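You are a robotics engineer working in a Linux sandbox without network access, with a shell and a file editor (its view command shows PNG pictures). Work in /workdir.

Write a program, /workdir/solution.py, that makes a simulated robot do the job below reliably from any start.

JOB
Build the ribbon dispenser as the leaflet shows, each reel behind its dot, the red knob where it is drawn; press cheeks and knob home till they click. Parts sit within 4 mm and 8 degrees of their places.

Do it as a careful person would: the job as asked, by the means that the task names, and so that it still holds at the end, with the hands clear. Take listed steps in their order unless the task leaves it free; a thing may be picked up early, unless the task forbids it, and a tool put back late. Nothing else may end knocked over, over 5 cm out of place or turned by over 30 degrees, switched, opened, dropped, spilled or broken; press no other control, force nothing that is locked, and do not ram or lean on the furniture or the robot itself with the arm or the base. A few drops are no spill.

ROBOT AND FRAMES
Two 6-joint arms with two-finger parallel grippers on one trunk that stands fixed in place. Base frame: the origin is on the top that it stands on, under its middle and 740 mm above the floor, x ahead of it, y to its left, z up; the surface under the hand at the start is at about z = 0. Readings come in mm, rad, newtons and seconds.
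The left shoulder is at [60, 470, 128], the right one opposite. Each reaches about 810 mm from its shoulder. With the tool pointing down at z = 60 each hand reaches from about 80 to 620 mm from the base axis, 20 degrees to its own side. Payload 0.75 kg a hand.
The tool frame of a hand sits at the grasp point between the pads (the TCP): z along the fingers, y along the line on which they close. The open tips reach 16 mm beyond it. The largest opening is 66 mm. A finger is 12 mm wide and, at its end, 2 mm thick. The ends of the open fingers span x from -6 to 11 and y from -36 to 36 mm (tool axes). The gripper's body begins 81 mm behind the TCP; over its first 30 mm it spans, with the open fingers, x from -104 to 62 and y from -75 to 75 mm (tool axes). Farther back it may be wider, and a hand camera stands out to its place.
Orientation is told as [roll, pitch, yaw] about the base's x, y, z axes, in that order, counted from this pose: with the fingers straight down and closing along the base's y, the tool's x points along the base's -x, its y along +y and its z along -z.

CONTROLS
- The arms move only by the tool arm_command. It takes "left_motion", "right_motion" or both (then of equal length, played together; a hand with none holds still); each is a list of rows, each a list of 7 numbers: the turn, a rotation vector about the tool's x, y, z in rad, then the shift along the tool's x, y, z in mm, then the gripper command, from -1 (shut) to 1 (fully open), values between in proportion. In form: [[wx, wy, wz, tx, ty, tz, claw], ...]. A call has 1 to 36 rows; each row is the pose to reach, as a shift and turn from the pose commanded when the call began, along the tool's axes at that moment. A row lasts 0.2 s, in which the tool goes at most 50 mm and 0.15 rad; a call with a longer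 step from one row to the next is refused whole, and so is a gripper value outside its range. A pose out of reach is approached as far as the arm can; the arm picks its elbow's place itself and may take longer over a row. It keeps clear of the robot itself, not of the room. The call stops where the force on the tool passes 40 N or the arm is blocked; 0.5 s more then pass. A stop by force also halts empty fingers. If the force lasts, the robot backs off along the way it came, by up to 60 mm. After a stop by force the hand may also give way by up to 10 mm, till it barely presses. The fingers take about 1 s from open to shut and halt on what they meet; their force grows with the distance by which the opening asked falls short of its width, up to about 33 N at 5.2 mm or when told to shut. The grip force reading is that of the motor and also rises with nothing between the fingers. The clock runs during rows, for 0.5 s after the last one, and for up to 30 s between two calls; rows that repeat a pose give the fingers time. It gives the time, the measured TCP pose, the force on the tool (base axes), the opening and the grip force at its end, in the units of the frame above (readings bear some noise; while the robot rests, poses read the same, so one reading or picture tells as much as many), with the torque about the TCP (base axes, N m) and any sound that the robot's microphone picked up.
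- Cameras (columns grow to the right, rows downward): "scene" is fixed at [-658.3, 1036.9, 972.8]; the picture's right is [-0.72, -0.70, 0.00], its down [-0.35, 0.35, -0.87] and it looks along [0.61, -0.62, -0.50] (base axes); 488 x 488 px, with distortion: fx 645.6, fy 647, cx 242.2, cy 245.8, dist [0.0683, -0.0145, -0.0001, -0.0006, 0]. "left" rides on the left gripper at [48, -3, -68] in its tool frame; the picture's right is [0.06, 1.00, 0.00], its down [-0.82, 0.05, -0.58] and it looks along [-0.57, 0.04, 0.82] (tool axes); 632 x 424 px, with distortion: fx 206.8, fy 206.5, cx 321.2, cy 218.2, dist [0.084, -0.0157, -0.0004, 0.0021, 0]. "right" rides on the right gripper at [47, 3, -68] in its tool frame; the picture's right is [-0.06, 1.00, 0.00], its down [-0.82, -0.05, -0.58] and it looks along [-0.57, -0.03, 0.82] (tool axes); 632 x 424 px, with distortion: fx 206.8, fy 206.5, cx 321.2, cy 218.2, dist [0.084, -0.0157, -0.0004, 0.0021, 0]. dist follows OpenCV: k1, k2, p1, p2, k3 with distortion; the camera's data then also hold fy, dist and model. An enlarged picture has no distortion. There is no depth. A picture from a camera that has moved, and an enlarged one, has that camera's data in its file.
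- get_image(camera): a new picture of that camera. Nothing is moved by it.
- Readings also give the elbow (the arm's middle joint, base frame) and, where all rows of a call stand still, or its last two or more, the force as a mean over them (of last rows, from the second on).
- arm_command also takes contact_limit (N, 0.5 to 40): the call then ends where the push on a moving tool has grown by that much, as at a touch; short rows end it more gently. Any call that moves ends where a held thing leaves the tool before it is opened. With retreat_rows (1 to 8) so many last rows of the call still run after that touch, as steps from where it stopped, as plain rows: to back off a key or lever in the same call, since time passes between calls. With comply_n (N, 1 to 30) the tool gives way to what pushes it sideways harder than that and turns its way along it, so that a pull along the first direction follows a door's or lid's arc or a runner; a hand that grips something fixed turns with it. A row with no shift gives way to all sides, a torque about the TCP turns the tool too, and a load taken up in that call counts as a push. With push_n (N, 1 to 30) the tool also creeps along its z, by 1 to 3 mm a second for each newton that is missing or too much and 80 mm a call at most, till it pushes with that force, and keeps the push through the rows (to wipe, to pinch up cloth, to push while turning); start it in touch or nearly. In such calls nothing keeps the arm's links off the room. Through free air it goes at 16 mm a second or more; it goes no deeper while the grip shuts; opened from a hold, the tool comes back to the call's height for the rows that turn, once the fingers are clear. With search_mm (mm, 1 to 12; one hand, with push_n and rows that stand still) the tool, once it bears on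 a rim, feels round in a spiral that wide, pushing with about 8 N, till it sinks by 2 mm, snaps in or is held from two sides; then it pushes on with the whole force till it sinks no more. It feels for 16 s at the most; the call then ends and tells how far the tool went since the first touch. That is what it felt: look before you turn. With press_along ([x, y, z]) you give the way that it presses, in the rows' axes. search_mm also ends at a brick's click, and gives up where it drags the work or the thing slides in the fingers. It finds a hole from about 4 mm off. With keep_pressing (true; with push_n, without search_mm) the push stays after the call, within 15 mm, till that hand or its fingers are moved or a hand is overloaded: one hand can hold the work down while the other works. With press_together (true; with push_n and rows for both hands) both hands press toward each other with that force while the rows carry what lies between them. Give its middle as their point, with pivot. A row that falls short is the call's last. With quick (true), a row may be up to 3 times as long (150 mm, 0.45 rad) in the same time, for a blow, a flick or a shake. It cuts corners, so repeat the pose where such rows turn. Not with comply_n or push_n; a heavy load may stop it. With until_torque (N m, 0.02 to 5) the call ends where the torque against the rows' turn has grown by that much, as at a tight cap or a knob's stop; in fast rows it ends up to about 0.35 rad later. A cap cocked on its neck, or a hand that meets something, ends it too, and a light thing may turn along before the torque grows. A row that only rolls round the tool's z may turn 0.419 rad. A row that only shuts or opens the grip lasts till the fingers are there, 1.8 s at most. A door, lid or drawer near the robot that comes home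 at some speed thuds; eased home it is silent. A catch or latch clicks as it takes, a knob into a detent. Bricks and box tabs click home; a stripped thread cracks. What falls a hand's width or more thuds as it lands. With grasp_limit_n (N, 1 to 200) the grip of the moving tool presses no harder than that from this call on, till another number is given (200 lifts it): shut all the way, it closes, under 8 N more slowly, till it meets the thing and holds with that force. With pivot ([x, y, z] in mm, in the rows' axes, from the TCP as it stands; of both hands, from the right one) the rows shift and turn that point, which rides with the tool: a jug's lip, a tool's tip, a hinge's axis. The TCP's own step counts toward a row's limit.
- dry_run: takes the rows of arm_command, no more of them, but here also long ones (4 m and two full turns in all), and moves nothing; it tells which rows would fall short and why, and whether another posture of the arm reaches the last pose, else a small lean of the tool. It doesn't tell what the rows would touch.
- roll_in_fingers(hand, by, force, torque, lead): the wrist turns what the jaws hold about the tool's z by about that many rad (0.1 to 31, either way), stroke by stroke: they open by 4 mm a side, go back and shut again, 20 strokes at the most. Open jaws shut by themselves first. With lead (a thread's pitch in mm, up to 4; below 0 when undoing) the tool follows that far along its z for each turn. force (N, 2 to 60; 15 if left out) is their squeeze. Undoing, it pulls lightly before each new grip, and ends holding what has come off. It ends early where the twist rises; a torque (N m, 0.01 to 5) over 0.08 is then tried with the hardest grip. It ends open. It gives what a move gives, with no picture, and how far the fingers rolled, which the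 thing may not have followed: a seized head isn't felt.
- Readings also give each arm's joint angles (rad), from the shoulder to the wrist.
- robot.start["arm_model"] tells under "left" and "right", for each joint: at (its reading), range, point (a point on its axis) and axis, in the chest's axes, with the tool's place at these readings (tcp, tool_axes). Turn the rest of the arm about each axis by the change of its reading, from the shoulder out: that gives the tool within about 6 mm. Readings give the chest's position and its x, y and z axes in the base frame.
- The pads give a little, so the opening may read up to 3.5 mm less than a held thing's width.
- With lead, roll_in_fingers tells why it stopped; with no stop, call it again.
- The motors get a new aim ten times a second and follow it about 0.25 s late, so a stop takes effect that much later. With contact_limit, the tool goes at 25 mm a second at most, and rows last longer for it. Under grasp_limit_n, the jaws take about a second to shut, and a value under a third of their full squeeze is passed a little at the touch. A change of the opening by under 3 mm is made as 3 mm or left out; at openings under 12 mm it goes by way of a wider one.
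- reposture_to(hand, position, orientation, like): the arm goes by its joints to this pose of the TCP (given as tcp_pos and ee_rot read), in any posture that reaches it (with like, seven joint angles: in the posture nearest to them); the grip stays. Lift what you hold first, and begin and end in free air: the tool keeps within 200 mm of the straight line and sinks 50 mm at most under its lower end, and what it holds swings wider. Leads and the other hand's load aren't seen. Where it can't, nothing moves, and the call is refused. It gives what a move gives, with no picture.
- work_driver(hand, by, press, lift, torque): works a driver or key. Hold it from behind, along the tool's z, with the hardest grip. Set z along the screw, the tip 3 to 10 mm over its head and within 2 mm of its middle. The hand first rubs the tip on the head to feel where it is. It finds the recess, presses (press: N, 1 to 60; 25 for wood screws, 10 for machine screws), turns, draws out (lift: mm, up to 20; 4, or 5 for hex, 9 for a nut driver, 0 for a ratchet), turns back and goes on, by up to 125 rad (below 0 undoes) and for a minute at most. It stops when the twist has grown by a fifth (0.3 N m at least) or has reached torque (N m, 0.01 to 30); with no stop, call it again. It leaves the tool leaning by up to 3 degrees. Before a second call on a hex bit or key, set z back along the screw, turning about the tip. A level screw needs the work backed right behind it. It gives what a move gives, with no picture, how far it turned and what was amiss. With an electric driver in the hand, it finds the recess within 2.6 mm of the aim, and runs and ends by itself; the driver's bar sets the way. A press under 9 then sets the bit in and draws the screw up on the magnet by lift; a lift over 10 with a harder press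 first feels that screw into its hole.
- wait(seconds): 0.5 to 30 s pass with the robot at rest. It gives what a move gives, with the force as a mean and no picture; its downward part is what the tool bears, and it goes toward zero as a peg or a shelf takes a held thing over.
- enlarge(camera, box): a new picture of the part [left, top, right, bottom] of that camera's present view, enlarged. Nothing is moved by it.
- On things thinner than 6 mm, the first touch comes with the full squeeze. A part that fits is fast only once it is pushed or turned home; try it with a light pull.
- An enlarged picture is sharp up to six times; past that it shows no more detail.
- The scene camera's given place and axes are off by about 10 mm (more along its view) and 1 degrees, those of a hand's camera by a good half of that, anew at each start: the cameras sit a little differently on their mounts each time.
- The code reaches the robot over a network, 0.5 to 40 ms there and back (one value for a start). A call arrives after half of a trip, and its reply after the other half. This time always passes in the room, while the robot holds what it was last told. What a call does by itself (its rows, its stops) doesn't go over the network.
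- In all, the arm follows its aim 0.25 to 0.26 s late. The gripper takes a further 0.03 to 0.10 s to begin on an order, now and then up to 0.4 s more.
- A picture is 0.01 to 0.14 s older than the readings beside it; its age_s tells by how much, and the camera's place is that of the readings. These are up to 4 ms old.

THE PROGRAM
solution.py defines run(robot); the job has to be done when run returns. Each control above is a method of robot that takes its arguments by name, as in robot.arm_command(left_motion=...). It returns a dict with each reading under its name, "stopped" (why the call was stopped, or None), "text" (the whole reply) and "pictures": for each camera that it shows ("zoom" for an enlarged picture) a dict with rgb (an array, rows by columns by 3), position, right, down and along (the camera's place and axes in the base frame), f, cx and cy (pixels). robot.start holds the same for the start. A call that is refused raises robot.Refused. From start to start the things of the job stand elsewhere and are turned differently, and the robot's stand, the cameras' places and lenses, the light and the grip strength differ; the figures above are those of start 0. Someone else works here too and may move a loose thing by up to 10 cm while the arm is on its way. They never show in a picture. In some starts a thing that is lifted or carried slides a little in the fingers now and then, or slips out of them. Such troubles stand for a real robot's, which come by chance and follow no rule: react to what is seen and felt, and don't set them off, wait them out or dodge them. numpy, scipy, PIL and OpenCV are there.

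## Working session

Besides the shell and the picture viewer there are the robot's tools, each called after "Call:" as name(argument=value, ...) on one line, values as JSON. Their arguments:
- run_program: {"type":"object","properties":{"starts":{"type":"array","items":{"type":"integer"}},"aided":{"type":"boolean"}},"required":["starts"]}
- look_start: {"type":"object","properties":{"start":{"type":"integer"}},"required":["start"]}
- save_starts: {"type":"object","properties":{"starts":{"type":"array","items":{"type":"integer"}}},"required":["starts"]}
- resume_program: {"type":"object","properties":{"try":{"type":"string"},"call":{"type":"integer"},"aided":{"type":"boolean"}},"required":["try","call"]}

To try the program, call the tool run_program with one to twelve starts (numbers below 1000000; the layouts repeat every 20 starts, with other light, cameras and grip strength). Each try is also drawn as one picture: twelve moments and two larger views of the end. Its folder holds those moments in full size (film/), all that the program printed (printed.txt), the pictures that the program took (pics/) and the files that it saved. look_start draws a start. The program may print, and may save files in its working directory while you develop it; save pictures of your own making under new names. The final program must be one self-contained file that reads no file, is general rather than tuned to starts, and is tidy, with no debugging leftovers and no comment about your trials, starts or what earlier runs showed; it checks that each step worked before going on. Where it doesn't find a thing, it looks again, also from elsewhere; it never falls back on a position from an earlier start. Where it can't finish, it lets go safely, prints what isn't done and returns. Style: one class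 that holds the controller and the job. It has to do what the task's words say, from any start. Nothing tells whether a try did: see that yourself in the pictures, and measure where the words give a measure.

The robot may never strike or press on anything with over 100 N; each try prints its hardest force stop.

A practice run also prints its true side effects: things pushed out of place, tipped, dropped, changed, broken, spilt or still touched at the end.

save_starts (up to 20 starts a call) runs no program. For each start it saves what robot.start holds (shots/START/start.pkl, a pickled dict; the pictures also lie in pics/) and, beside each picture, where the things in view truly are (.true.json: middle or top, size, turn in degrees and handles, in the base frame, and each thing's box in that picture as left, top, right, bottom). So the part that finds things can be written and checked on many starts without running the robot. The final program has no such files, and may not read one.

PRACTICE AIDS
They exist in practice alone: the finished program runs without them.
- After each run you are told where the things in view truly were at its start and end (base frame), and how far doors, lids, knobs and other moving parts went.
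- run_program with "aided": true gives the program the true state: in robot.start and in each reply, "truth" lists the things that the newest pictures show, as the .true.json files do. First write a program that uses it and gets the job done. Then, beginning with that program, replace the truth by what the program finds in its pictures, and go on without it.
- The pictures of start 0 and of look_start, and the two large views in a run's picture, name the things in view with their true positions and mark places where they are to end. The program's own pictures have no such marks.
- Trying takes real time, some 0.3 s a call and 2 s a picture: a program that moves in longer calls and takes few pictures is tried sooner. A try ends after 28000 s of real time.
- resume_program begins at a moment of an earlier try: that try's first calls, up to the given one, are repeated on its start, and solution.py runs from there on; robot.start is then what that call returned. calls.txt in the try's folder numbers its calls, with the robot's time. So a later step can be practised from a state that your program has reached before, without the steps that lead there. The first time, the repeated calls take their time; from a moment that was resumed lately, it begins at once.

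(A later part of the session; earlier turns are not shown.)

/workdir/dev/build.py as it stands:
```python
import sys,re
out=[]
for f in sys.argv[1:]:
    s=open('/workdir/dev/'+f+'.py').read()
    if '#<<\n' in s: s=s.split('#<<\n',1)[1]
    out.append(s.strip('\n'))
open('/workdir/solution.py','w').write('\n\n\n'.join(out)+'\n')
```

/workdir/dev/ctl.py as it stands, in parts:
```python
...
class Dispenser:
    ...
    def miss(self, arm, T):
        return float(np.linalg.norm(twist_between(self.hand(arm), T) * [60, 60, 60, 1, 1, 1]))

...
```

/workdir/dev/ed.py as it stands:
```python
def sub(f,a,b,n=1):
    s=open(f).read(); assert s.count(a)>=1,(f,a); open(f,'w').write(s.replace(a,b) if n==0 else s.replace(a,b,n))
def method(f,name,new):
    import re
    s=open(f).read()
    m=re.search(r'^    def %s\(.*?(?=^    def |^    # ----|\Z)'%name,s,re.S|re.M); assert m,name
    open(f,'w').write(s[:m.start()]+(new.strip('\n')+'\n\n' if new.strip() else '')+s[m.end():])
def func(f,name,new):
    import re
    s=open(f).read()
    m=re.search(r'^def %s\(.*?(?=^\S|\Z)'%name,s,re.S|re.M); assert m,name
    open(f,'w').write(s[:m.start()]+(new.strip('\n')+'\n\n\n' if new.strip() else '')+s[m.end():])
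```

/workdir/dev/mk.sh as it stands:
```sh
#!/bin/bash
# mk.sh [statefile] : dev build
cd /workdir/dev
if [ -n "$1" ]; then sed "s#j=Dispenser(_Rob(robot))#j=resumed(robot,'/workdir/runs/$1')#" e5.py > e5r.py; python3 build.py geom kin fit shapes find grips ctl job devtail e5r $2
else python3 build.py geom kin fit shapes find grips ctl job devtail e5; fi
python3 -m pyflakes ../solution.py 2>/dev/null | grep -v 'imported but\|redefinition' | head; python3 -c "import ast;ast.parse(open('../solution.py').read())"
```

```bash
cd /workdir/dev && sed -n 331,640p job.py; cat devtail.py e5.py
```

```text
                    doubtful = [part for part in doubtful if not self.seated(view, part)]
        for part in doubtful:
            part.placed, part.near = False, apply(self.base @ part.seat, part.form.middle)

    # ------------------------------------------------------------ cheeks and reels

    def feel_in(self, arm, seat, spiral):
        """Presses the held part down till it finds its opening. Returns whether it is well inside."""
        self.base_touched()
        self.play(self.still(arm, 3), push_n=8, press_along=self.along(arm, -unit(self.give(arm, EZ))), search_mm=spiral)
        self.check_held(arm)
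        self.sight_base(arm)
        miss = twist_between(seat, self.held_at(arm))
        log('felt', tw(seat, self.held_at(arm)), arm.force)
        depth = 9.0 if arm.held.part.form is CHEEK else 5.0
        return miss[5] < depth and np.hypot(*miss[3:5]) < 4 and abs(miss[1]) < 8 * DEG

    def fit_cheek(self, part):
        loose = [cheek for cheek in self.cheeks if not cheek.placed]
        if not any(arm.held for arm in self.arms):
            self.survey(loose)
            for cheek, T in zip(loose, sorted([c.T for c in loose], key=lambda T: np.inf if T is None else -T[1, 3])):
                cheek.T = T
        clicks = self.clicks
        for spiral in (3, 3, 4, 5):
            arm, seat = self.fetch(part, 50 * EZ)
            self.bring(arm, shifted(seat, (DECK - SLOT_FLOOR + 2) * EZ))
            if self.feel_in(arm, seat, spiral) or self.clicks > clicks:
                break
            self.retreat(arm, 35 * EZ)
            self.check_held(arm)
        else:
            raise Setback('the %s does not go into its slot' % part.name)
        self.let_go(arm, 30)
        part.placed, part.unclicked = True, self.clicks == clicks
        self.confirm(arm, part)

    def press_cheek(self, part):
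        ways = [(arm, self.base @ part.seat @ frame((0, 0, 61 + 16), tool_axes(yaw)) @ frame((-PAD_X, 0, 0)))
                for arm in self.arms for yaw in (0, np.pi)]
        arm, home = min(ways, key=lambda way: self.strain(*way) + abs(posture_for(way[0].true, way[1])[0][5]) / 10)
        home = inv(self.base) @ home
        self.park(self.other(arm))
        arm.opening = OPEN
        self.travel(arm, self.base @ shifted(home, 50 * EZ))
        self.confirm(arm, part)
        arm.opening = 12
        self.move(arm, self.base @ shifted(home, 10 * EZ))
        self.settle(arm, self.base @ shifted(home, 10 * EZ))
        clicks = self.clicks
        self.base_touched()
        self.move(arm, self.base @ shifted(home, 2 * EZ), step=3)
        for force in range(5, 70, 5):
            went = self.lean((arm, self.base @ shifted(home, 2 * EZ), -force * EZ))
            miss = twist_between(home, inv(self.base) @ self.hand(arm))
            log('thumb', arm.name, force, tw(home, inv(self.base) @ self.hand(arm)), arm.force)
            part.unclicked = self.clicks == clicks and not (arm.force[2] > 30 and abs(miss[5]) < 1)
            if not part.unclicked or not went or miss[5] < -6 or np.hypot(*miss[3:5]) > 8:
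                break
        if arm.adrift:
            self.retreat(arm, 30 * EZ)
        self.move(arm, self.base @ shifted(home, 15 * EZ))
        arm.opening = OPEN
        self.move(arm, self.base @ shifted(home, 50 * EZ))
        self.confirm(arm, part)
        if part.unclicked:
            raise Setback('the %s has not clicked' % part.name)

    def fit_reel(self, part):
        arm, seat = self.fetch(part, 50 * EZ)
        self.bring(arm, shifted(seat, 14 * EZ), 1.5)
        self.base_touched()
        self.creep(arm, self.holding(arm, shifted(seat, 10 * EZ)))
        self.move(arm, self.holding(arm, shifted(seat, -1.5 * EZ)), step=4)
        log('after', tw(seat, self.held_at(arm)), arm.force)
        if self.held_at(arm)[2, 3] - seat[2, 3] > 4.5:
            for spiral in (3, 4, 5):
                self.retreat(arm, 20 * EZ)
                self.bring(arm, shifted(seat, 10 * EZ))
                if self.feel_in(arm, seat, spiral):
                    break
            else:
                raise Setback('the %s does not go into its pocket' % part.name)
        self.let_go(arm)
        part.placed = True
        self.confirm(arm, part)

    # ------------------------------------------------------------ rod and knob

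    def stand_by(self, arm):
        """Puts a hand beside the base, where its camera looks between the reels at the purple end."""
        ways = [self.base @ frame((x, side * 72, 55), tool_axes(side * -90 * DEG, lean * DEG))
                for side in (-1, 1) for x in (55, 80) for lean in (0, 12)]
        arm.opening = OPEN
        self.travel(arm, min(ways, key=lambda T: self.strain(arm, T) + 0.5 * (1 + T[2, 2])))

    def watch(self, arm, guess, first=False):
        """The base's pose, from a hand that stands by."""
        view = self.look(arm, apply(guess, [(x, y, z) for x in (-10, 125) for y, z in ((-48, 20), (3, 65))]), 0)
        base = body(BASE, np.eye(4), np.array([0.4 * first, 0.4 * first, 1.5]) * DEG, (4, 4, 1.5 * first), body(None, guess))
        things = [base] + [body(part.form, part.seat, parent=base) for part in self.cheeks[1:] + self.reels[2:]]
        search(view, things, base, grid(None, None, None, (18, 1), (4, 1), None), view.fingers, 1.0)
        fit([view], things, view.fingers, (1.5, 0.7, 0.35))
        return world(base)

    def threaded(self, T):
        """How far a rod at T reaches past the outer face of the pink cheek."""
        tip = apply(inv(self.base @ self.rod.seat) @ T, ROD_LENGTH * EZ)
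        return tip[2] if np.hypot(*tip[:2]) < 8 and tip[2] < ROD_LENGTH + 5 else -np.inf

    def fit_rod(self, part):
        if not any(arm.held for arm in self.arms):
            self.survey([part])
        if part.T is not None and self.threaded(part.T) > 0:
            plan = self.route(part)
            self.take(part, plan, 0)
            arm, seat = plan.arm, inv(self.base) @ plan.end.T
            self.stand_by(self.other(arm))
        else:
            arm, seat = self.fetch(part, -(ROD_LENGTH + 22) * EX + 15 * EZ)
            self.stand_by(self.other(arm))
            self.bring(arm, shifted(seat, -(ROD_LENGTH + 16) * EX))
        self.thread(arm, seat)
        self.let_go(arm, 20)
        part.placed = True
        self.confirm(arm, part)

    def thread(self, arm, seat):
        """Feeds the rod in step by step. Where it takes the base along, it is drawn back and aimed anew."""
        helper = self.other(arm)
        seen = self.watch(helper, self.base, True)
        self.base_touched()
        out, aside = (seat - self.held_at(arm))[0, 3], np.zeros(3)
        asides = [np.array([0, y, z]) for y, z in ((0, 2.5), (0, -2.5), (2.5, 0), (-2.5, 0), (0, 5), (0, -5))]
        while out > 0:
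            out = max(0, out - (8 if out > ROD_LENGTH - 4 or 12 < out < 46 else 16))
            went = self.creep(arm, self.holding(arm, self.fed(seat, out, aside)))
            log('rod', round(out), tw(shifted(seat, -out * EX), self.held_at(arm)), arm.force)
            before, seen = seen, self.watch(helper, seen)
            moved = inv(before) @ seen
            self.base = self.base @ flat(*moved[:2, 3], 0, heading(moved[:3, 0]))
            self.check_held(arm)
            if out > 3 and (moved[0, 3] > 2.5 or not went):
                log('JAM', tw(np.eye(4), moved))
                if not asides:
                    raise Setback('the rod does not go through')
                out = (seat - self.held_at(arm))[0, 3] + 10
                self.creep(arm, self.holding(arm, self.fed(seat, out, aside)))
                aside = asides.pop(0)
                self.settle(arm, self.holding(arm, self.fed(seat, out, aside)), 1.2, 3)

    def fed(self, seat, out, aside):
        """The rod's pose so far out from its seat, with its tip aimed aside."""
        T, inside = shifted(seat, -out * EX), ROD_LENGTH - out
        if inside < 20:
            return shifted(T, aside)
        hole = frame(seat[:3, 3] + 5 * EX)
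        return hole @ frame(axes=turn(np.cross(EX, aside) / max(inside, 60))) @ inv(hole) @ T

    def backing(self, side, x):
        """The tool's pose, in the base's frame, with the back of its shut fingers flat against an end
        of the rod; side is 1 for the knob's end."""
        axes = tool_axes(np.pi * (side > 0), -20 * DEG)
        return frame(np.array([x, MIDLINE, SLOT_FLOOR + HOLE_HEIGHT - 10]) - axes @ [-1.2, 0, 16], axes)

    def fit_knob(self, part):
        arm, seat = self.fetch(part, 35 * EX + 15 * EZ)
        helper, stay = self.other(arm), self.backing(-1, -SLOT_X - 5 - HEAD_LENGTH)
        helper.opening = OPEN
        self.travel(helper, self.base @ shifted(stay, [-20, 0, 40]))
        self.confirm(helper, self.rod)
        helper.opening = 0
        if not any(self.press_knob(arm, shifted(seat, (0, y, z)), stay)
                   for y, z in ((-0.5, 1), (-0.5, 3), (-0.5, -1), (1.5, 1), (-2.5, 1))):
            raise Setback('the knob has not clicked')
        part.placed, part.unclicked = True, False
        self.let_go(arm, 16)
        self.back_off(helper)
        self.inspect()

    def press_knob(self, arm, seat, stay):
        """Slides the knob onto the rod, and presses it against the other hand. Returns whether it has clicked."""
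        helper, clicks = self.other(arm), self.clicks
        self.bring(arm, shifted(seat, 19 * EX), 0.8)
        self.move(helper, self.base @ shifted(stay, -8 * EX))
        self.settle(helper, self.base @ shifted(stay, -8 * EX))
        self.move(helper, self.base @ stay, step=3)
        self.base_touched()
        for out in (14, 10):
            self.creep(arm, self.holding(arm, shifted(seat, out * EX)))
        way = self.base[:3, 0]
        for force in range(2, 46, 4):
            out, *aside = (self.held_at(arm) - seat)[:3, 3]
            if out > 8 and force > 18 or np.hypot(*aside) > 7:
                break
            went = self.lean((arm, self.holding(arm, shifted(seat, max(3.0, out - 3.5) * EX)), -force * way),
                             (helper, self.base @ stay, force * way))
            log('knob', force, tw(seat, self.held_at(arm)), arm.force, tw(stay, inv(self.base) @ self.hand(helper)), helper.force)
            if self.clicks > clicks or not went:
                break
        self.lean((arm, self.hand(arm), 0 * way), (helper, self.hand(helper), 0 * way))
        self.move(helper, shifted(self.hand(helper), -10 * way))
        if self.clicks == clicks:
            self.move(arm, shifted(self.hand(arm), (22 - (self.held_at(arm) - seat)[0, 3]) * way), step=8)
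        return self.clicks > clicks

    # ------------------------------------------------------------ the whole job

    def choose_station(self):
        """Picks the place to build in, between the rack and the board, and marks what the hands keep off."""
        self.survey(self.reels, 4)
        rack = np.clip(np.median([reel.T[1, 3] for reel in self.reels if reel.T is not None] or [-290]), -300, -130)
        self.station = flat(240, 0.6 * rack + 84, 0, -90 * DEG)
        self.limits = [body(Record(solids=[solid]), np.eye(4)) for solid in
                       (block(350, 520, -500, 500, -9, 26), block(190, 520, rack + 595, 900, -9, 118))]

    def get_clear(self, arm):
        """Takes a hand away from the work, with what it still holds."""
        if arm.held and not self.gripping(arm):
            arm.held.part.near, arm.held = self.hand(arm)[:3, 3], None
        if arm.held and arm.held.part is self.rod and self.threaded(self.hand(arm) @ arm.held.T) > 0:
            for out in np.arange((self.rod.seat - self.held_at(arm))[0, 3] + 20, ROD_LENGTH + 40, 20):
                seat = frame(self.rod.seat[:3, 3], axes_with_z(EX, self.held_at(arm)[:3, 0]))
                self.creep(arm, self.holding(arm, shifted(seat, -out * EX)))
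        if self.hand(arm)[2, 3] < 100:
            if arm.held:
                self.retreat(arm, 50 * EZ)
            else:
                self.open_to(arm, min(arm.width + 12, OPEN))
                self.back_off(arm)
        if not arm.held and arm.opening < OPEN:
            self.open_to(arm, OPEN)

    def recover(self):
        """Gets both hands clear after a setback, and finds out how things stand."""
        for arm in self.arms:
            self.get_clear(arm)
        for part in self.parts:
            if part.T is not None:
                part.near, part.T = part.T[:3, 3], None
        if self.base is not None:
            self.base_touched()
            self.find_base()
        for arm in self.arms:
            if arm.held:
                arm.held.setbacks += 1
                if arm.held.setbacks > 1:
                    self.put_aside(arm)
        if self.station is not None:
            self.inspect()

    def undone(self):
        return [part for part in self.parts if part.unclicked or not part.placed]

    def next_step(self):
        """Does the next thing that the job needs."""
        if self.station is None:
            self.get_ready()
            self.choose_station()
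        if self.off_station() > (40 if self.cheeks[0].placed else 20):
            for arm in self.arms:
                self.put_aside(arm)
            self.shift_base()
        for arm in self.arms:
            if self.views_of_base(arm) < 6:
                self.learn_arm(arm)
        part = self.undone()[0]
        for arm in self.arms:
            if arm.held and arm.held.part is not part:
                self.put_aside(arm)
        if part.form is CHEEK:
            self.press_cheek(part) if part.placed else self.fit_cheek(part)
        elif part.form is REEL:
            self.fit_reel(part)
        else:
            self.fit_rod(part) if part.form is ROD else self.fit_knob(part)

    def build(self):
        """Does the job step by step. After a setback it gets clear, looks how things stand and goes on."""
        setbacks, shaken = 0, False
        for _ in range(60):
            try:
                if shaken:
                    self.recover()
                shaken = False
                if not self.undone() or setbacks > MOST_SETBACKS:
                    break
                self.next_step()
            except Setback as setback:
                print('Setback: %s.' % setback)
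                log('SETBACK', setback)
                setbacks, shaken = setbacks + 1, True
                if setbacks > MOST_SETBACKS + 2:
                    break
        self.finish()

    def finish(self):
        """Puts down what the hands still hold, takes them clear and tells what is not done."""
        for step in (self.get_clear, self.put_aside, self.park):
            for arm in self.arms:
                try:
                    step(arm)
                except Setback as setback:
                    print('Setback: %s.' % setback)
        missing = [part.name + (' (not clicked home)' if part.placed else '') for part in self.undone()]
        print('Not done: %s.' % ', '.join(missing) if missing else 'The ribbon dispenser is built.')

#<<
import pickle as _pk, time as _time, os as _os, sys as _sys, copy as _copy, traceback as _tb
np.set_printoptions(precision=2,suppress=True,linewidth=220)
_OUT=open('out.txt','w'); _N=[0,0]; _TRUTH=[None]; _J=[None]
def log(*a): print(f'[{_N[0]}]',*a,file=_OUT,flush=True)
def tw(A,B): return twist_between(A,B)*[57.3,57.3,57.3,1,1,1]
def ps(T): return f'({T[0,3]:.1f},{T[1,3]:.1f},{T[2,3]:.1f}) z{np.round(T[:3,2],3)} yaw {heading(T[:3,0])/DEG:.1f}'
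class _Rob:
    def __init__(s,r): s.r=r; s.start=r.start; s.Refused=r.Refused
    def __getattr__(s,n):
        f=getattr(s.r,n)
        def g(**k):
            _N[0]+=1
            if _N[0]>900: raise RuntimeError('too long')
            rep=f(**k)
            if rep.get('truth'): _TRUTH[0]=rep['truth']
            ex=[l for l in rep['text'].split('\n') if l.strip() and 'joints allow' not in l and not l.startswith(('time_s','left_','right_','chest','stops so far'))]
            if n not in('enlarge','get_image') and (ex or rep['stopped']): log('   >>',n,{a:b for a,b in k.items() if 'motion' not in a},rep['stopped'],' | '.join(ex)[:500])
            return rep
        return g
_fit=fit
def _draw(view,groups,blur):
    im=view.rgb.copy()
    for e in groups:
        if e.view is not view: continue
        pts,gap,tr,sd=misfit(e,blur); uv=project(view,pts)
        for (u,v),t in zip(uv,tr): cv2.circle(im,(int(u*8),int(v*8)),8,(0,255,255) if t>.5 else (255,0,255),-1,cv2.LINE_AA,3)
    return im
def _name(f):
    for n in('BASE','CHEEK','REEL','KNOB','ROD','FINGER_OUTLINE','BOARD'):
        if globals().get(n) is f: return n
    return '?'
def fit(views,things,others=(),blurs=(3.0,1.5,0.7,0.35)):
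    g=_fit(views,things,others,blurs); _N[1]+=1
    s=' '.join(f'{_name(t.form)} {t.match:.2f}/{t.seen}' for t in things); who=_sys._getframe(1).f_code.co_name
    if len(blurs)>1 or blurs[0]<1:
        im=np.hstack([_draw(v,g,blurs[-1]) for v in views]); cv2.putText(im,f'{_N[0]} {who} {s}',(4,14),0,.45,(0,255,255),1)
        cv2.imwrite(f'f{_N[0]:04d}_{_N[1]:04d}.jpg',im[...,::-1]); log('   fit',_N[1],who,s)
    return g
_look=Dispenser.look
def _lk(self,arm,*a,**k):
    v=_look(self,arm,*a,**k)
    _pk.dump(dict(rgb=v.rgb,f=v.f,centre=v.centre,dist=v.dist,hand=v.hand.T,lens=arm.lens,width=arm.width,arm=arm.name,q=v.q,truth=_TRUTH[0],base=self.base,held=[(a.held.part.name,self.hand(a)@a.held.T) for a in self.arms if a.held],placed=[p.name for p in self.parts if p.placed],who=_sys._getframe(1).f_code.co_name),open(f'v{_N[0]:04d}.pkl','wb'))
    return v
Dispenser.look=_lk
def _trace(name,show=None):
    f=getattr(Dispenser,name)
    def g(self,*a,**k):
        lab=' '.join(getattr(x,'name','') for x in a if isinstance(x,Record))
        if show is None: log('>',name,lab)
        try: r=f(self,*a,**k)
        except Setback as e: log('  !!',name,lab,e); raise
        if show: log('<',name,lab,show(self,r,*a))
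        return r
    setattr(Dispenser,name,g)
def truth(name): return [t for t in (_TRUTH[0] or []) if name in t['name']]
_trace('sight_base',lambda s,r,arm,*a:f'{r} '+(ps(s.base)+f' rest {len(s.rests)} misfit {s.sightings[-1].misfit:.1f} off {arm.errors[:6]/DEG}' if r else ''))
_trace('locate_lens',lambda s,r,arm:f'{r} {tw(arm.mount,arm.lens)}')
_trace('settle',lambda s,r,arm,T,*a:f'{r:.2f} {tw(T,s.hand(arm))}')
_trace('open_to',lambda s,r,arm,*a:f'{a} -> {arm.width} grip {s.reply[arm.name+"_grip_force"]}')
for _n in('shift_base','grip_base','slide_base','find_base','learn_arm'): _trace(_n)

_play=Dispenser.play; _PL=open('play.pkl','wb')
def _pl(self,*courses,**k):
    pre=[(a.q.copy(),a.bias.copy(),a.opening) for a,_ in courses]
    r=_play(self,*courses,**k)
    for (a,c),p in zip(courses,pre):
        _pk.dump(dict(n=_N[0],arm=a.name,q0=p[0],bias=p[1],course=np.array(c),q=a.q.copy(),goal=getattr(a,'goal',None),force=a.force,moment=np.array(self.reply[a.name+'_moment']),Jn=forward(a.chain,a.q)[1],stopped=self.reply['stopped'],k=k,hand=self.hand(a),J=forward(a.true,a.q)[1],held=bool(a.held),who=_sys._getframe(2).f_code.co_name),_PL); _PL.flush()
    return r
Dispenser.play=_pl

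_SH={n:globals()[n] for n in('BASE','CHEEK','REEL','KNOB','ROD','FINGER','FINGER_OUTLINE','HOLDER')}
class _P(_pk.Pickler):
    def persistent_id(s,o):
        for n,f in _SH.items():
            if o is f: return n
class _U(_pk.Unpickler):
    def persistent_load(s,n): return _SH[n]
_ns=Dispenser.next_step
def _next(self):
    _P(open(f'state{_N[0]:04d}.pk','wb')).dump({k:v for k,v in vars(self).items() if k!='robot'}); log('STATE',[p.name for p in self.undone()][:1])
    return _ns(self)
Dispenser.next_step=_next
def resumed(robot,path):
    j=Dispenser.__new__(Dispenser); j.__dict__.update(_U(open(path,'rb')).load()); j.robot=_Rob(robot); _N[0]=int(path[-7:-3]); return j
#<<
for _n in('take','fetch','survey','spot','fit_cheek','fit_reel','fit_rod','fit_knob','let_go','bring','set_down','route','recover','put_aside'): _trace(_n)
_trace('resight',lambda s,r,arm,p:ps(p.T))
def run(robot):
    j=Dispenser(_Rob(robot))
    try: j.build()
    except Exception: log(_tb.format_exc()); print('FAILED')
```

```bash
cd /workdir/dev && ./mk.sh && wc -l ../solution.py
```

```text
2077 ../solution.py
```

```bash
cd /workdir/dev && python3 - <<'E'
from ed import *
sub('job.py',"np.hypot(*miss[3:5]) < 4 and abs(miss[1])","np.hypot(*miss[3:5]) < 5 and abs(miss[1])")
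E
./mk.sh; cat show.sh sb.sh; grep -n "DECK\b.*=\|SLOT_FLOOR.*=" shapes.py
```

```text
#!/bin/bash
# show.sh rundir [from-pattern]
awk "/${2:-> fit_cheek}/{f=1} f" /workdir/runs/$1/out.txt | grep -v '  fit ' | grep -v '^\[[0-9]*\] > ' | grep -v '< open_to' | sed 's/ rest .*//; s/stopped in row/SIR/g; s/\(held [a-z ]* 0\...\)[0-9]*\( \[[^]]*\]\).*/\1\2/; s/  */ /g' | cut -c1-${3:-200}
#!/bin/bash
# sb.sh run pattern before after
grep -v '  fit \|^\[[0-9]*\] > \|  !! \|\] seat ' /workdir/runs/$1/out.txt | sed 's/ rest .*//; s/stopped in row/SIR/g; s/  */ /g; s/\[ /[/g' | grep -m${5:-1} -B${3:-10} -A${4:-3} "$2" | cut -c1-170
7:DECK, RAIL_TOP, MIDLINE, SLOT_X, SLOT_FLOOR = 20.2, 28.0, 3.5, 102.0, 8.0
14:    edges = [rectangle(-120, 120, -48.5, 48.5, DECK, (-1, -1, 0), gap=4),
16:    edges += [line((x, y, 8), (x, y, DECK - 1), (x / 120, y / 48.5, 0), weight=0.5) for x in (-120, 120) for y in (-48.5, 48.5)]
19:        edges.append(rectangle(side * SLOT_X - 5.4, side * SLOT_X + 5.4, -21.8, 28.8, DECK, LIGHTER, gap=2.6))
```

Call:
run_program(starts=[60,61,62,63,64,65,66,67,68,69])

```text
start 60: the program ran to its end; ended at 889 s after 515 calls; force stops 0; side effects: none; picture: runs/029_start60/film.png
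truly, at the start (base frame, mm): dispenser base middle [252.0, -36.0, 14.0], turned -88.0 degrees; satin reel middle [421.0, -168.0, 36.0], turned -180.0 degrees; satin reel middle [421.0, -56.0, 36.0], turned -180.0 degrees; satin reel middle [421.0, -224.0, 36.0], turned -180.0 degrees; satin reel middle [421.0, -112.0, 36.0], turned -180.0 degrees; dispenser rod middle [395.0, 183.0, 27.0], turned 0.0 degrees; end cheek middle [474.0, 162.0, 39.0], turned -90.0 degrees; end cheek middle [474.0, 87.0, 39.0], turned -90.0 degrees; rod knob middle [483.0, 317.0, 19.0], turned 104.0 degrees; parts board middle [441.0, 182.0, 14.0], turned -90.0 degrees; reel rack middle [420.0, -140.0, 8.0], turned -90.0 degrees; dispenser leaflet middle [635.0, -18.0, 133.0], turned -90.0 degrees
truly, at the end (base frame, mm): dispenser base middle [241.0, -1.0, 14.0], turned -90.0 degrees; satin reel middle [244.0, 62.0, 48.0], turned 0.0 degrees; satin reel middle [244.0, 21.0, 48.0], turned 180.0 degrees; satin reel middle [243.0, -23.0, 48.0], turned 180.0 degrees; satin reel middle [243.0, -65.0, 48.0], turned -179.0 degrees; dispenser rod middle [244.0, 2.0, 47.0], turned 0.0 degrees; end cheek middle [245.0, 101.0, 39.0], turned -91.0 degrees; end cheek middle [244.0, -103.0, 39.0], turned -90.0 degrees; rod knob middle [243.0, -121.0, 47.0], turned 180.0 degrees; teal t-shirt middle [330.0, 573.0, 36.0], its own corners (two of the hem, then the upper outer ends) [[335.0, 494.0, 5.0], [327.0, 566.0, 5.0], [429.0, 622.0, 5.0], [254.0, 518.0, 5.0]], the middle of its top edge [353.0, 657.0, 9.0], 20% lying open; washing tub middle [340.0, 570.0, 35.0], turned 0.0 degrees; checked napkin middle [309.0, -583.0, 20.0], its own corners [[237.0, -534.0, 1.0], [278.0, -643.0, 1.0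], [277.0, -619.0, 38.0], [365.0, -463.0, 3.0]], 22% lying open; parts board middle [440.0, 182.0, 14.0], turned -90.0 degrees; reel rack middle [420.0, -140.0, 8.0], turned -90.0 degrees
Setback: a part has slipped from the fingers.
The ribbon dispenser is built.

start 61: the program ran to its end; ended at 772 s after 468 calls; force stops 0; side effects: none; picture: runs/029_start61/film.png
truly, at the start (base frame, mm): dispenser base middle [228.0, -83.0, 14.0], turned 68.0 degrees; satin reel middle [421.0, -218.0, 36.0], turned -180.0 degrees; satin reel middle [421.0, -106.0, 36.0], turned -180.0 degrees; satin reel middle [421.0, -274.0, 36.0], turned -180.0 degrees; satin reel middle [421.0, -162.0, 36.0], turned -180.0 degrees; dispenser rod middle [379.0, 138.0, 27.0], turned -2.0 degrees; end cheek middle [457.0, 114.0, 39.0], turned -92.0 degrees; end cheek middle [454.0, 39.0, 39.0], turned -92.0 degrees; rod knob middle [466.0, 157.0, 19.0], turned 0.0 degrees; parts board middle [425.0, 135.0, 14.0], turned -92.0 degrees; reel rack middle [420.0, -190.0, 8.0], turned -90.0 degrees; dispenser leaflet middle [626.0, -26.0, 133.0], turned -92.0 degrees; teal t-shirt middle [330.0, 523.0, 36.0], its own corners (two of the hem, then the upper outer ends) [[335.0, 444.0, 5.0], [327.0, 516.0, 5.0], [429.0, 572.0, 5.0], [254.0, 468.0, 5.0]], the middle of its top edge [353.0, 607.0, 9.0], 20% lying open
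truly, at the end (base frame, mm): dispenser base middle [238.0, -31.0, 14.0], turned -92.0 degrees; satin reel middle [246.0, 33.0, 48.0], turned 178.0 degrees; satin reel middle [242.0, -9.0, 48.0], turned 178.0 degrees; satin reel middle [240.0, -53.0, 48.0], turned 177.0 degrees; satin reel middle [238.0, -93.0, 48.0], turned 178.0 degrees; dispenser rod middle [242.0, -28.0, 47.0], turned -3.0 degrees; end cheek middle [246.0, 71.0, 39.0], turned 88.0 degrees; end cheek middle [238.0, -133.0, 39.0], turned -92.0 degrees; rod knob middle [236.0, -150.0, 47.0], turned 177.0 degrees; teal t-shirt middle [330.0, 523.0, 36.0], its own corners (two of the hem, then the upper outer ends) [[335.0, 444.0, 5.0], [327.0, 516.0, 5.0], [429.0, 572.0, 5.0], [254.0, 468.0, 5.0]], the middle of its top edge [353.0, 607.0, 9.0], 20% lying open; washing tub middle [340.0, 520.0, 35.0], turned 0.0 degrees; checked napkin middle [309.0, -633.0, 20.0], its own corners [[237.0, -584.0, 1.0], [278.0, -693.0, 1.0], [277.0, -669.0, 38.0], [365.0, -513.0, 3.0]], 22% lying open; reel rack middle [420.0, -190.0, 8.0], turned -90.0 degrees; parts board middle [423.0, 136.0, 14.0], turned -92.0 degrees
The ribbon dispenser is built.

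start 62: the program ran to its end; ended at 794 s after 482 calls; force stops 0; side effects: none; picture: runs/029_start62/film.png
truly, at the start (base frame, mm): dispenser base middle [218.0, -37.0, 14.0], turned -150.0 degrees; satin reel middle [421.0, -218.0, 36.0], turned 180.0 degrees; satin reel middle [421.0, -106.0, 36.0], turned 180.0 degrees; satin reel middle [421.0, -274.0, 36.0], turned 180.0 degrees; satin reel middle [421.0, -162.0, 36.0], turned 180.0 degrees; dispenser rod middle [384.0, 141.0, 27.0], turned 0.0 degrees; end cheek middle [463.0, 120.0, 39.0], turned -90.0 degrees; end cheek middle [463.0, 45.0, 39.0], turned -90.0 degrees; rod knob middle [483.0, 189.0, 19.0], turned -2.0 degrees; parts board middle [430.0, 140.0, 14.0], turned -90.0 degrees; reel rack middle [420.0, -190.0, 8.0], turned -90.0 degrees; dispenser leaflet middle [630.0, -37.0, 133.0], turned -89.0 degrees; teal t-shirt middle [331.0, 523.0, 36.0], its own corners (two of the hem, then the upper outer ends) [[335.0, 444.0, 5.0], [327.0, 516.0, 5.0], [429.0, 572.0, 5.0], [254.0, 468.0, 5.0]], the middle of its top edge [354.0, 607.0, 9.0], 20% lying open; washing tub middle [340.0, 520.0, 35.0], turned 0.0 degrees
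truly, at the end (base frame, mm): dispenser base middle [238.0, -27.0, 14.0], turned -87.0 degrees; satin reel middle [240.0, 35.0, 48.0], turned -177.0 degrees; satin reel middle [240.0, -7.0, 48.0], turned -177.0 degrees; satin reel middle [242.0, -49.0, 48.0], turned -177.0 degrees; satin reel middle [244.0, -91.0, 48.0], turned -177.0 degrees; dispenser rod middle [242.0, -24.0, 47.0], turned 3.0 degrees; end cheek middle [237.0, 75.0, 39.0], turned 93.0 degrees; end cheek middle [247.0, -129.0, 39.0], turned -87.0 degrees; rod knob middle [247.0, -147.0, 47.0], turned -177.0 degrees; teal t-shirt middle [331.0, 523.0, 36.0], its own corners (two of the hem, then the upper outer ends) [[335.0, 444.0, 5.0], [327.0, 516.0, 5.0], [429.0, 572.0, 5.0], [254.0, 468.0, 5.0]], the middle of its top edge [354.0, 607.0, 9.0], 20% lying open; washing tub middle [340.0, 520.0, 35.0], turned 0.0 degrees; checked napkin middle [309.0, -634.0, 20.0], its own corners [[237.0, -585.0, 1.0], [278.0, -693.0, 1.0], [277.0, -670.0, 38.0], [365.0, -513.0, 3.0]], 22% lying open; reel rack middle [420.0, -190.0, 8.0], turned -90.0 degrees; parts board middle [430.0, 141.0, 14.0], turned -90.0 degrees
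The ribbon dispenser is built.

start 63: the program ran to its end; ended at 1212 s after 653 calls; force stops 0; side effects: none; picture: runs/029_start63/film.png
truly, at the start (base frame, mm): dispenser base middle [235.0, -66.0, 14.0], turned -124.0 degrees; satin reel middle [421.0, -168.0, 36.0], turned -180.0 degrees; satin reel middle [421.0, -56.0, 36.0], turned -180.0 degrees; satin reel middle [421.0, -224.0, 36.0], turned -180.0 degrees; satin reel middle [421.0, -112.0, 36.0], turned -180.0 degrees; dispenser rod middle [382.0, 192.0, 27.0], turned 0.0 degrees; end cheek middle [461.0, 171.0, 39.0], turned -90.0 degrees; end cheek middle [460.0, 96.0, 39.0], turned -90.0 degrees; rod knob middle [463.0, 207.0, 19.0], turned 154.0 degrees; parts board middle [428.0, 191.0, 14.0], turned -90.0 degrees; reel rack middle [420.0, -140.0, 8.0], turned -90.0 degrees; dispenser leaflet middle [631.0, -3.0, 133.0], turned -92.0 degrees; teal t-shirt middle [330.0, 573.0, 36.0], its own corners (two of the hem, then the upper outer ends) [[335.0, 494.0, 5.0], [327.0, 566.0, 5.0], [429.0, 622.0, 5.0], [254.0, 518.0, 5.0]], the middle of its top edge [353.0, 657.0, 9.0], 20% lying open; washing tub middle [340.0, 570.0, 35.0], turned 0.0 degrees
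truly, at the end (base frame, mm): dispenser base middle [247.0, -25.0, 14.0], turned -94.0 degrees; satin reel middle [255.0, 39.0, 48.0], turned -4.0 degrees; satin reel middle [254.0, -3.0, 48.0], turned 176.0 degrees; satin reel middle [250.0, -46.0, 48.0], turned 176.0 degrees; satin reel middle [247.0, -88.0, 48.0], turned 177.0 degrees; dispenser rod middle [254.0, 2.0, 46.0], turned 1.0 degrees; end cheek middle [259.0, 77.0, 39.0], turned -94.0 degrees; end cheek middle [243.0, -127.0, 39.0], turned -94.0 degrees; rod knob middle [322.0, -39.0, 11.0], turned 86.0 degrees; checked napkin middle [309.0, -583.0, 20.0], its own corners [[237.0, -534.0, 1.0], [278.0, -643.0, 1.0], [277.0, -619.0, 38.0], [365.0, -463.0, 3.0]], 22% lying open; washing tub middle [340.0, 570.0, 35.0], turned 0.0 degrees; parts board middle [427.0, 192.0, 14.0], turned -90.0 degrees; reel rack middle [420.0, -140.0, 8.0], turned -90.0 degrees
Setback: the rod is not seen on its seat.
Setback: the rod is not seen on its seat.
Setback: the rod is not seen on its seat.
Setback: the rod is not seen on its seat.
Setback: the rod is not seen on its seat.
Setback: the rod is not seen on its seat.
Setback: the rod is not seen on its seat.
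Not done: knob.

start 64: the program ran to its end; ended at 798 s after 487 calls; force stops 0; side effects: none; picture: runs/029_start64/film.png
truly, at the start (base frame, mm): dispenser base middle [217.0, 68.0, 14.0], turned -109.0 degrees; satin reel middle [421.0, -218.0, 36.0], turned 180.0 degrees; satin reel middle [421.0, -106.0, 36.0], turned 180.0 degrees; satin reel middle [421.0, -274.0, 36.0], turned 180.0 degrees; satin reel middle [421.0, -162.0, 36.0], turned 180.0 degrees; dispenser rod middle [387.0, 132.0, 27.0], turned 3.0 degrees; end cheek middle [467.0, 115.0, 39.0], turned -87.0 degrees; end cheek middle [471.0, 40.0, 39.0], turned -87.0 degrees; rod knob middle [463.0, 200.0, 19.0], turned 93.0 degrees; reel rack middle [420.0, -190.0, 8.0], turned -90.0 degrees; parts board middle [433.0, 134.0, 14.0], turned -87.0 degrees; dispenser leaflet middle [629.0, -42.0, 133.0], turned -89.0 degrees; teal t-shirt middle [331.0, 523.0, 36.0], its own corners (two of the hem, then the upper outer ends) [[335.0, 444.0, 5.0], [327.0, 516.0, 5.0], [429.0, 572.0, 5.0], [254.0, 468.0, 5.0]], the middle of its top edge [354.0, 607.0, 9.0], 20% lying open; washing tub middle [340.0, 520.0, 35.0], turned 0.0 degrees
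truly, at the end (base frame, mm): dispenser base middle [240.0, -33.0, 14.0], turned -90.0 degrees; satin reel middle [245.0, 31.0, 48.0], turned -180.0 degrees; satin reel middle [243.0, -11.0, 48.0], turned -180.0 degrees; satin reel middle [244.0, -54.0, 48.0], turned -180.0 degrees; satin reel middle [243.0, -96.0, 48.0], turned -180.0 degrees; dispenser rod middle [244.0, -29.0, 47.0], turned 0.0 degrees; end cheek middle [244.0, 70.0, 39.0], turned 90.0 degrees; end cheek middle [244.0, -135.0, 39.0], turned -90.0 degrees; rod knob middle [244.0, -151.0, 47.0], turned 180.0 degrees; teal t-shirt middle [331.0, 523.0, 36.0], its own corners (two of the hem, then the upper outer ends) [[335.0, 444.0, 5.0], [327.0, 516.0, 5.0], [429.0, 572.0, 5.0], [254.0, 468.0, 5.0]], the middle of its top edge [354.0, 607.0, 9.0], 20% lying open; washing tub middle [340.0, 520.0, 35.0], turned 0.0 degrees; checked napkin middle [309.0, -634.0, 20.0], its own corners [[237.0, -585.0, 1.0], [278.0, -693.0, 1.0], [277.0, -670.0, 38.0], [365.0, -513.0, 3.0]], 22% lying open; reel rack middle [420.0, -190.0, 8.0], turned -90.0 degrees; parts board middle [432.0, 134.0, 14.0], turned -87.0 degrees
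The ribbon dispenser is built.

start 65: the program ran to its end; ended at 950 s after 547 calls; force stops 0; side effects: none; picture: runs/029_start65/film.png
truly, at the start (base frame, mm): dispenser base middle [224.0, -115.0, 14.0], turned 92.0 degrees; satin reel middle [421.0, -168.0, 36.0], turned -180.0 degrees; satin reel middle [421.0, -56.0, 36.0], turned -180.0 degrees; satin reel middle [421.0, -224.0, 36.0], turned -180.0 degrees; satin reel middle [421.0, -112.0, 36.0], turned -180.0 degrees; dispenser rod middle [384.0, 191.0, 27.0], turned 0.0 degrees; end cheek middle [463.0, 170.0, 39.0], turned -90.0 degrees; end cheek middle [463.0, 95.0, 39.0], turned -90.0 degrees; rod knob middle [482.0, 347.0, 14.0], turned -82.0 degrees; parts board middle [430.0, 190.0, 14.0], turned -90.0 degrees; reel rack middle [420.0, -140.0, 8.0], turned -90.0 degrees; dispenser leaflet middle [628.0, -18.0, 133.0], turned -88.0 degrees; teal t-shirt middle [330.0, 573.0, 36.0], its own corners (two of the hem, then the upper outer ends) [[335.0, 494.0, 5.0], [327.0, 566.0, 5.0], [429.0, 622.0, 5.0], [254.0, 518.0, 5.0]], the middle of its top edge [353.0, 657.0, 9.0], 20% lying open; washing tub middle [340.0, 570.0, 35.0], turned 0.0 degrees
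truly, at the end (base frame, mm): dispenser base middle [244.0, 1.0, 14.0], turned -90.0 degrees; satin reel middle [247.0, 64.0, 48.0], turned 0.0 degrees; satin reel middle [248.0, 23.0, 48.0], turned 180.0 degrees; satin reel middle [246.0, -19.0, 48.0], turned 180.0 degrees; satin reel middle [246.0, -62.0, 48.0], turned 179.0 degrees; dispenser rod middle [247.0, 4.0, 47.0], turned 0.0 degrees; end cheek middle [248.0, 103.0, 39.0], turned 90.0 degrees; end cheek middle [247.0, -101.0, 39.0], turned -91.0 degrees; rod knob middle [246.0, -118.0, 47.0], turned 0.0 degrees; teal t-shirt middle [330.0, 573.0, 36.0], its own corners (two of the hem, then the upper outer ends) [[335.0, 494.0, 5.0], [327.0, 566.0, 5.0], [429.0, 622.0, 5.0], [254.0, 518.0, 5.0]], the middle of its top edge [353.0, 657.0, 9.0], 20% lying open; checked napkin middle [309.0, -583.0, 20.0], its own corners [[237.0, -534.0, 1.0], [278.0, -643.0, 1.0], [277.0, -619.0, 38.0], [365.0, -463.0, 3.0]], 22% lying open; washing tub middle [340.0, 570.0, 35.0], turned 0.0 degrees; parts board middle [428.0, 192.0, 14.0], turned -89.0 degrees; reel rack middle [420.0, -140.0, 8.0], turned -90.0 degrees
Setback: the fingers do not get round the knob.
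Setback: the base is not where it was.
Setback: the base is not where it was.
The ribbon dispenser is built.

start 66: the program ran to its end; ended at 558 s after 208 calls; force stops 0; side effects: none; picture: runs/029_start66/film.png
truly, at the start (base frame, mm): dispenser base middle [218.0, -69.0, 14.0], turned -102.0 degrees; satin reel middle [421.0, -318.0, 36.0], turned -180.0 degrees; satin reel middle [421.0, -206.0, 36.0], turned -180.0 degrees; satin reel middle [421.0, -374.0, 36.0], turned -180.0 degrees; satin reel middle [421.0, -262.0, 36.0], turned -180.0 degrees; dispenser rod middle [377.0, 35.0, 27.0], turned 4.0 degrees; end cheek middle [457.0, 19.0, 39.0], turned -86.0 degrees; end cheek middle [462.0, -56.0, 39.0], turned -86.0 degrees; rod knob middle [463.0, 176.0, 19.0], turned -169.0 degrees; parts board middle [422.0, 37.0, 14.0], turned -86.0 degrees; reel rack middle [420.0, -290.0, 8.0], turned -90.0 degrees; teal t-shirt middle [330.0, 423.0, 36.0], its own corners (two of the hem, then the upper outer ends) [[335.0, 344.0, 5.0], [327.0, 416.0, 5.0], [429.0, 472.0, 5.0], [254.0, 368.0, 5.0]], the middle of its top edge [354.0, 507.0, 9.0], 20% lying open; washing tub middle [340.0, 420.0, 35.0], turned 0.0 degrees; dispenser leaflet middle [622.0, -143.0, 133.0], turned -88.0 degrees
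truly, at the end (base frame, mm): dispenser base middle [239.0, -85.0, 14.0], turned -89.0 degrees; satin reel middle [421.0, -318.0, 36.0], turned -180.0 degrees; satin reel middle [421.0, -206.0, 36.0], turned -180.0 degrees; satin reel middle [421.0, -374.0, 36.0], turned -180.0 degrees; satin reel middle [421.0, -262.0, 36.0], turned -180.0 degrees; dispenser rod middle [377.0, 35.0, 27.0], turned 4.0 degrees; end cheek middle [241.0, 17.0, 39.0], turned -89.0 degrees; end cheek middle [243.0, -164.0, 33.0], turned -89.0 degrees; rod knob middle [463.0, 176.0, 19.0], turned -169.0 degrees; teal t-shirt middle [330.0, 423.0, 36.0], its own corners (two of the hem, then the upper outer ends) [[335.0, 344.0, 5.0], [327.0, 416.0, 5.0], [429.0, 472.0, 5.0], [254.0, 368.0, 5.0]], the middle of its top edge [354.0, 507.0, 9.0], 20% lying open; washing tub middle [340.0, 420.0, 35.0], turned 0.0 degrees; reel rack middle [420.0, -290.0, 8.0], turned -90.0 degrees; checked napkin middle [309.0, -733.0, 20.0], its own corners [[237.0, -684.0, 1.0], [278.0, -793.0, 1.0], [277.0, -769.0, 38.0], [365.0, -613.0, 3.0]], 22% lying open
Setback: a part has slipped from the fingers.
Setback: the purple cheek is not where it was.
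Setback: the purple cheek is out of reach.
Setback: the purple cheek is out of reach.
Setback: the purple cheek is out of reach.
Setback: the left arm was stopped on its way.
Setback: the left arm was stopped on its way.
Not done: purple cheek, pink reel, yellow reel, teal reel, purple reel, rod, knob.

start 67: the program ran to its end; ended at 852 s after 505 calls; force stops 0; side effects: none; picture: runs/029_start67/film.png
truly, at the start (base frame, mm): dispenser base middle [238.0, -223.0, 14.0], turned -167.0 degrees; satin reel middle [421.0, -318.0, 36.0], turned -180.0 degrees; satin reel middle [421.0, -206.0, 36.0], turned -180.0 degrees; satin reel middle [421.0, -374.0, 36.0], turned -180.0 degrees; satin reel middle [421.0, -262.0, 36.0], turned -180.0 degrees; dispenser rod middle [383.0, 40.0, 27.0], turned -2.0 degrees; end cheek middle [461.0, 16.0, 39.0], turned -92.0 degrees; end cheek middle [458.0, -59.0, 39.0], turned -92.0 degrees; rod knob middle [477.0, 164.0, 19.0], turned -109.0 degrees; parts board middle [429.0, 37.0, 14.0], turned -92.0 degrees; reel rack middle [420.0, -290.0, 8.0], turned -90.0 degrees; dispenser leaflet middle [630.0, -161.0, 133.0], turned -89.0 degrees; teal t-shirt middle [330.0, 423.0, 36.0], its own corners (two of the hem, then the upper outer ends) [[335.0, 344.0, 5.0], [327.0, 416.0, 5.0], [429.0, 472.0, 5.0], [254.0, 368.0, 5.0]], the middle of its top edge [354.0, 507.0, 9.0], 20% lying open; washing tub middle [340.0, 420.0, 35.0], turned 0.0 degrees
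truly, at the end (base frame, mm): dispenser base middle [242.0, -101.0, 14.0], turned -89.0 degrees; satin reel middle [244.0, -37.0, 48.0], turned -179.0 degrees; satin reel middle [244.0, -79.0, 48.0], turned -179.0 degrees; satin reel middle [245.0, -121.0, 48.0], turned -179.0 degrees; satin reel middle [246.0, -163.0, 48.0], turned -179.0 degrees; dispenser rod middle [245.0, -97.0, 48.0], turned -2.0 degrees; end cheek middle [244.0, 1.0, 39.0], turned -89.0 degrees; end cheek middle [246.0, -201.0, 41.0], turned -89.0 degrees; rod knob middle [245.0, -220.0, 49.0], turned -1.0 degrees; teal t-shirt middle [330.0, 423.0, 36.0], its own corners (two of the hem, then the upper outer ends) [[335.0, 344.0, 5.0], [327.0, 416.0, 5.0], [429.0, 472.0, 5.0], [254.0, 368.0, 5.0]], the middle of its top edge [354.0, 507.0, 9.0], 20% lying open; washing tub middle [340.0, 420.0, 35.0], turned 0.0 degrees; reel rack middle [420.0, -290.0, 8.0], turned -90.0 degrees; checked napkin middle [309.0, -733.0, 20.0], its own corners [[237.0, -684.0, 1.0], [278.0, -793.0, 1.0], [277.0, -769.0, 38.0], [365.0, -613.0, 3.0]], 22% lying open
Setback: the fingers do not get round the knob.
The ribbon dispenser is built.

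start 68: the program ran to its end; ended at 670 s after 403 calls; force stops 0; side effects: none; picture: runs/029_start68/film.png
truly, at the start (base frame, mm): dispenser base middle [237.0, -108.0, 14.0], turned -104.0 degrees; satin reel middle [421.0, -268.0, 36.0], turned 180.0 degrees; satin reel middle [421.0, -156.0, 36.0], turned 180.0 degrees; satin reel middle [421.0, -324.0, 36.0], turned 180.0 degrees; satin reel middle [421.0, -212.0, 36.0], turned 180.0 degrees; dispenser rod middle [394.0, 88.0, 27.0], turned -1.0 degrees; end cheek middle [472.0, 65.0, 39.0], turned -91.0 degrees; end cheek middle [471.0, -10.0, 39.0], turned -91.0 degrees; rod knob middle [482.0, 109.0, 19.0], turned -166.0 degrees; parts board middle [440.0, 86.0, 14.0], turned -91.0 degrees; reel rack middle [420.0, -240.0, 8.0], turned -90.0 degrees; dispenser leaflet middle [628.0, -100.0, 133.0], turned -89.0 degrees
truly, at the end (base frame, mm): dispenser base middle [233.0, -60.0, 14.0], turned -88.0 degrees; satin reel middle [235.0, 4.0, 48.0], turned -178.0 degrees; satin reel middle [234.0, -39.0, 48.0], turned -177.0 degrees; satin reel middle [237.0, -81.0, 48.0], turned -178.0 degrees; satin reel middle [238.0, -123.0, 48.0], turned -178.0 degrees; dispenser rod middle [236.0, -57.0, 47.0], turned 2.0 degrees; end cheek middle [232.0, 42.0, 39.0], turned 92.0 degrees; end cheek middle [240.0, -162.0, 39.0], turned -88.0 degrees; rod knob middle [240.0, -179.0, 47.0], turned 2.0 degrees; teal t-shirt middle [331.0, 473.0, 36.0], its own corners (two of the hem, then the upper outer ends) [[335.0, 394.0, 5.0], [327.0, 466.0, 5.0], [429.0, 522.0, 5.0], [254.0, 418.0, 5.0]], the middle of its top edge [354.0, 557.0, 9.0], 20% lying open; washing tub middle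 [340.0, 470.0, 35.0], turned 0.0 degrees; reel rack middle [420.0, -240.0, 8.0], turned -90.0 degrees; checked napkin middle [309.0, -684.0, 20.0], its own corners [[237.0, -635.0, 1.0], [278.0, -743.0, 1.0], [277.0, -720.0, 38.0], [365.0, -563.0, 3.0]], 22% lying open; parts board middle [438.0, 86.0, 14.0], turned -91.0 degrees
The ribbon dispenser is built.

start 69: the program ran to its end; ended at 879 s after 504 calls; force stops 0; side effects: none; picture: runs/029_start69/film.png
truly, at the start (base frame, mm): dispenser base middle [234.0, -186.0, 14.0], turned 52.0 degrees; satin reel middle [421.0, -268.0, 36.0], turned 180.0 degrees; satin reel middle [421.0, -156.0, 36.0], turned 180.0 degrees; satin reel middle [421.0, -324.0, 36.0], turned 180.0 degrees; satin reel middle [421.0, -212.0, 36.0], turned 180.0 degrees; dispenser rod middle [384.0, 91.0, 27.0], turned 0.0 degrees; end cheek middle [463.0, 70.0, 39.0], turned -90.0 degrees; end cheek middle [463.0, -5.0, 39.0], turned -90.0 degrees; rod knob middle [475.0, 183.0, 19.0], turned 27.0 degrees; parts board middle [430.0, 90.0, 14.0], turned -90.0 degrees; reel rack middle [420.0, -240.0, 8.0], turned -90.0 degrees; dispenser leaflet middle [627.0, 0.0, 133.0], turned -89.0 degrees; checked napkin middle [309.0, -684.0, 20.0], its own corners [[237.0, -635.0, 1.0], [278.0, -743.0, 1.0], [277.0, -720.0, 38.0], [365.0, -563.0, 3.0]], 22% lying open; teal t-shirt middle [331.0, 473.0, 36.0], its own corners (two of the hem, then the upper outer ends) [[335.0, 394.0, 5.0], [327.0, 466.0, 5.0], [429.0, 522.0, 5.0], [254.0, 418.0, 5.0]], the middle of its top edge [354.0, 557.0, 9.0], 20% lying open; washing tub middle [340.0, 470.0, 35.0], turned 0.0 degrees
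truly, at the end (base frame, mm): dispenser base middle [224.0, -63.0, 14.0], turned -90.0 degrees; satin reel middle [228.0, 0.0, 48.0], turned -180.0 degrees; satin reel middle [227.0, -41.0, 48.0], turned -180.0 degrees; satin reel middle [228.0, -84.0, 48.0], turned -180.0 degrees; satin reel middle [227.0, -126.0, 48.0], turned -178.0 degrees; dispenser rod middle [227.0, -59.0, 47.0], turned 0.0 degrees; end cheek middle [227.0, 39.0, 39.0], turned -90.0 degrees; end cheek middle [228.0, -165.0, 39.0], turned -90.0 degrees; rod knob middle [227.0, -182.0, 47.0], turned 0.0 degrees; teal t-shirt middle [331.0, 473.0, 36.0], its own corners (two of the hem, then the upper outer ends) [[335.0, 394.0, 5.0], [327.0, 466.0, 5.0], [429.0, 522.0, 5.0], [254.0, 418.0, 5.0]], the middle of its top edge [354.0, 557.0, 9.0], 20% lying open; washing tub middle [340.0, 470.0, 35.0], turned 0.0 degrees; reel rack middle [420.0, -240.0, 8.0], turned -90.0 degrees; checked napkin middle [309.0, -684.0, 20.0], its own corners [[237.0, -635.0, 1.0], [278.0, -743.0, 1.0], [277.0, -720.0, 38.0], [365.0, -563.0, 3.0]], 22% lying open; parts board middle [431.0, 90.0, 14.0], turned -90.0 degrees
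The ribbon dispenser is built.
```

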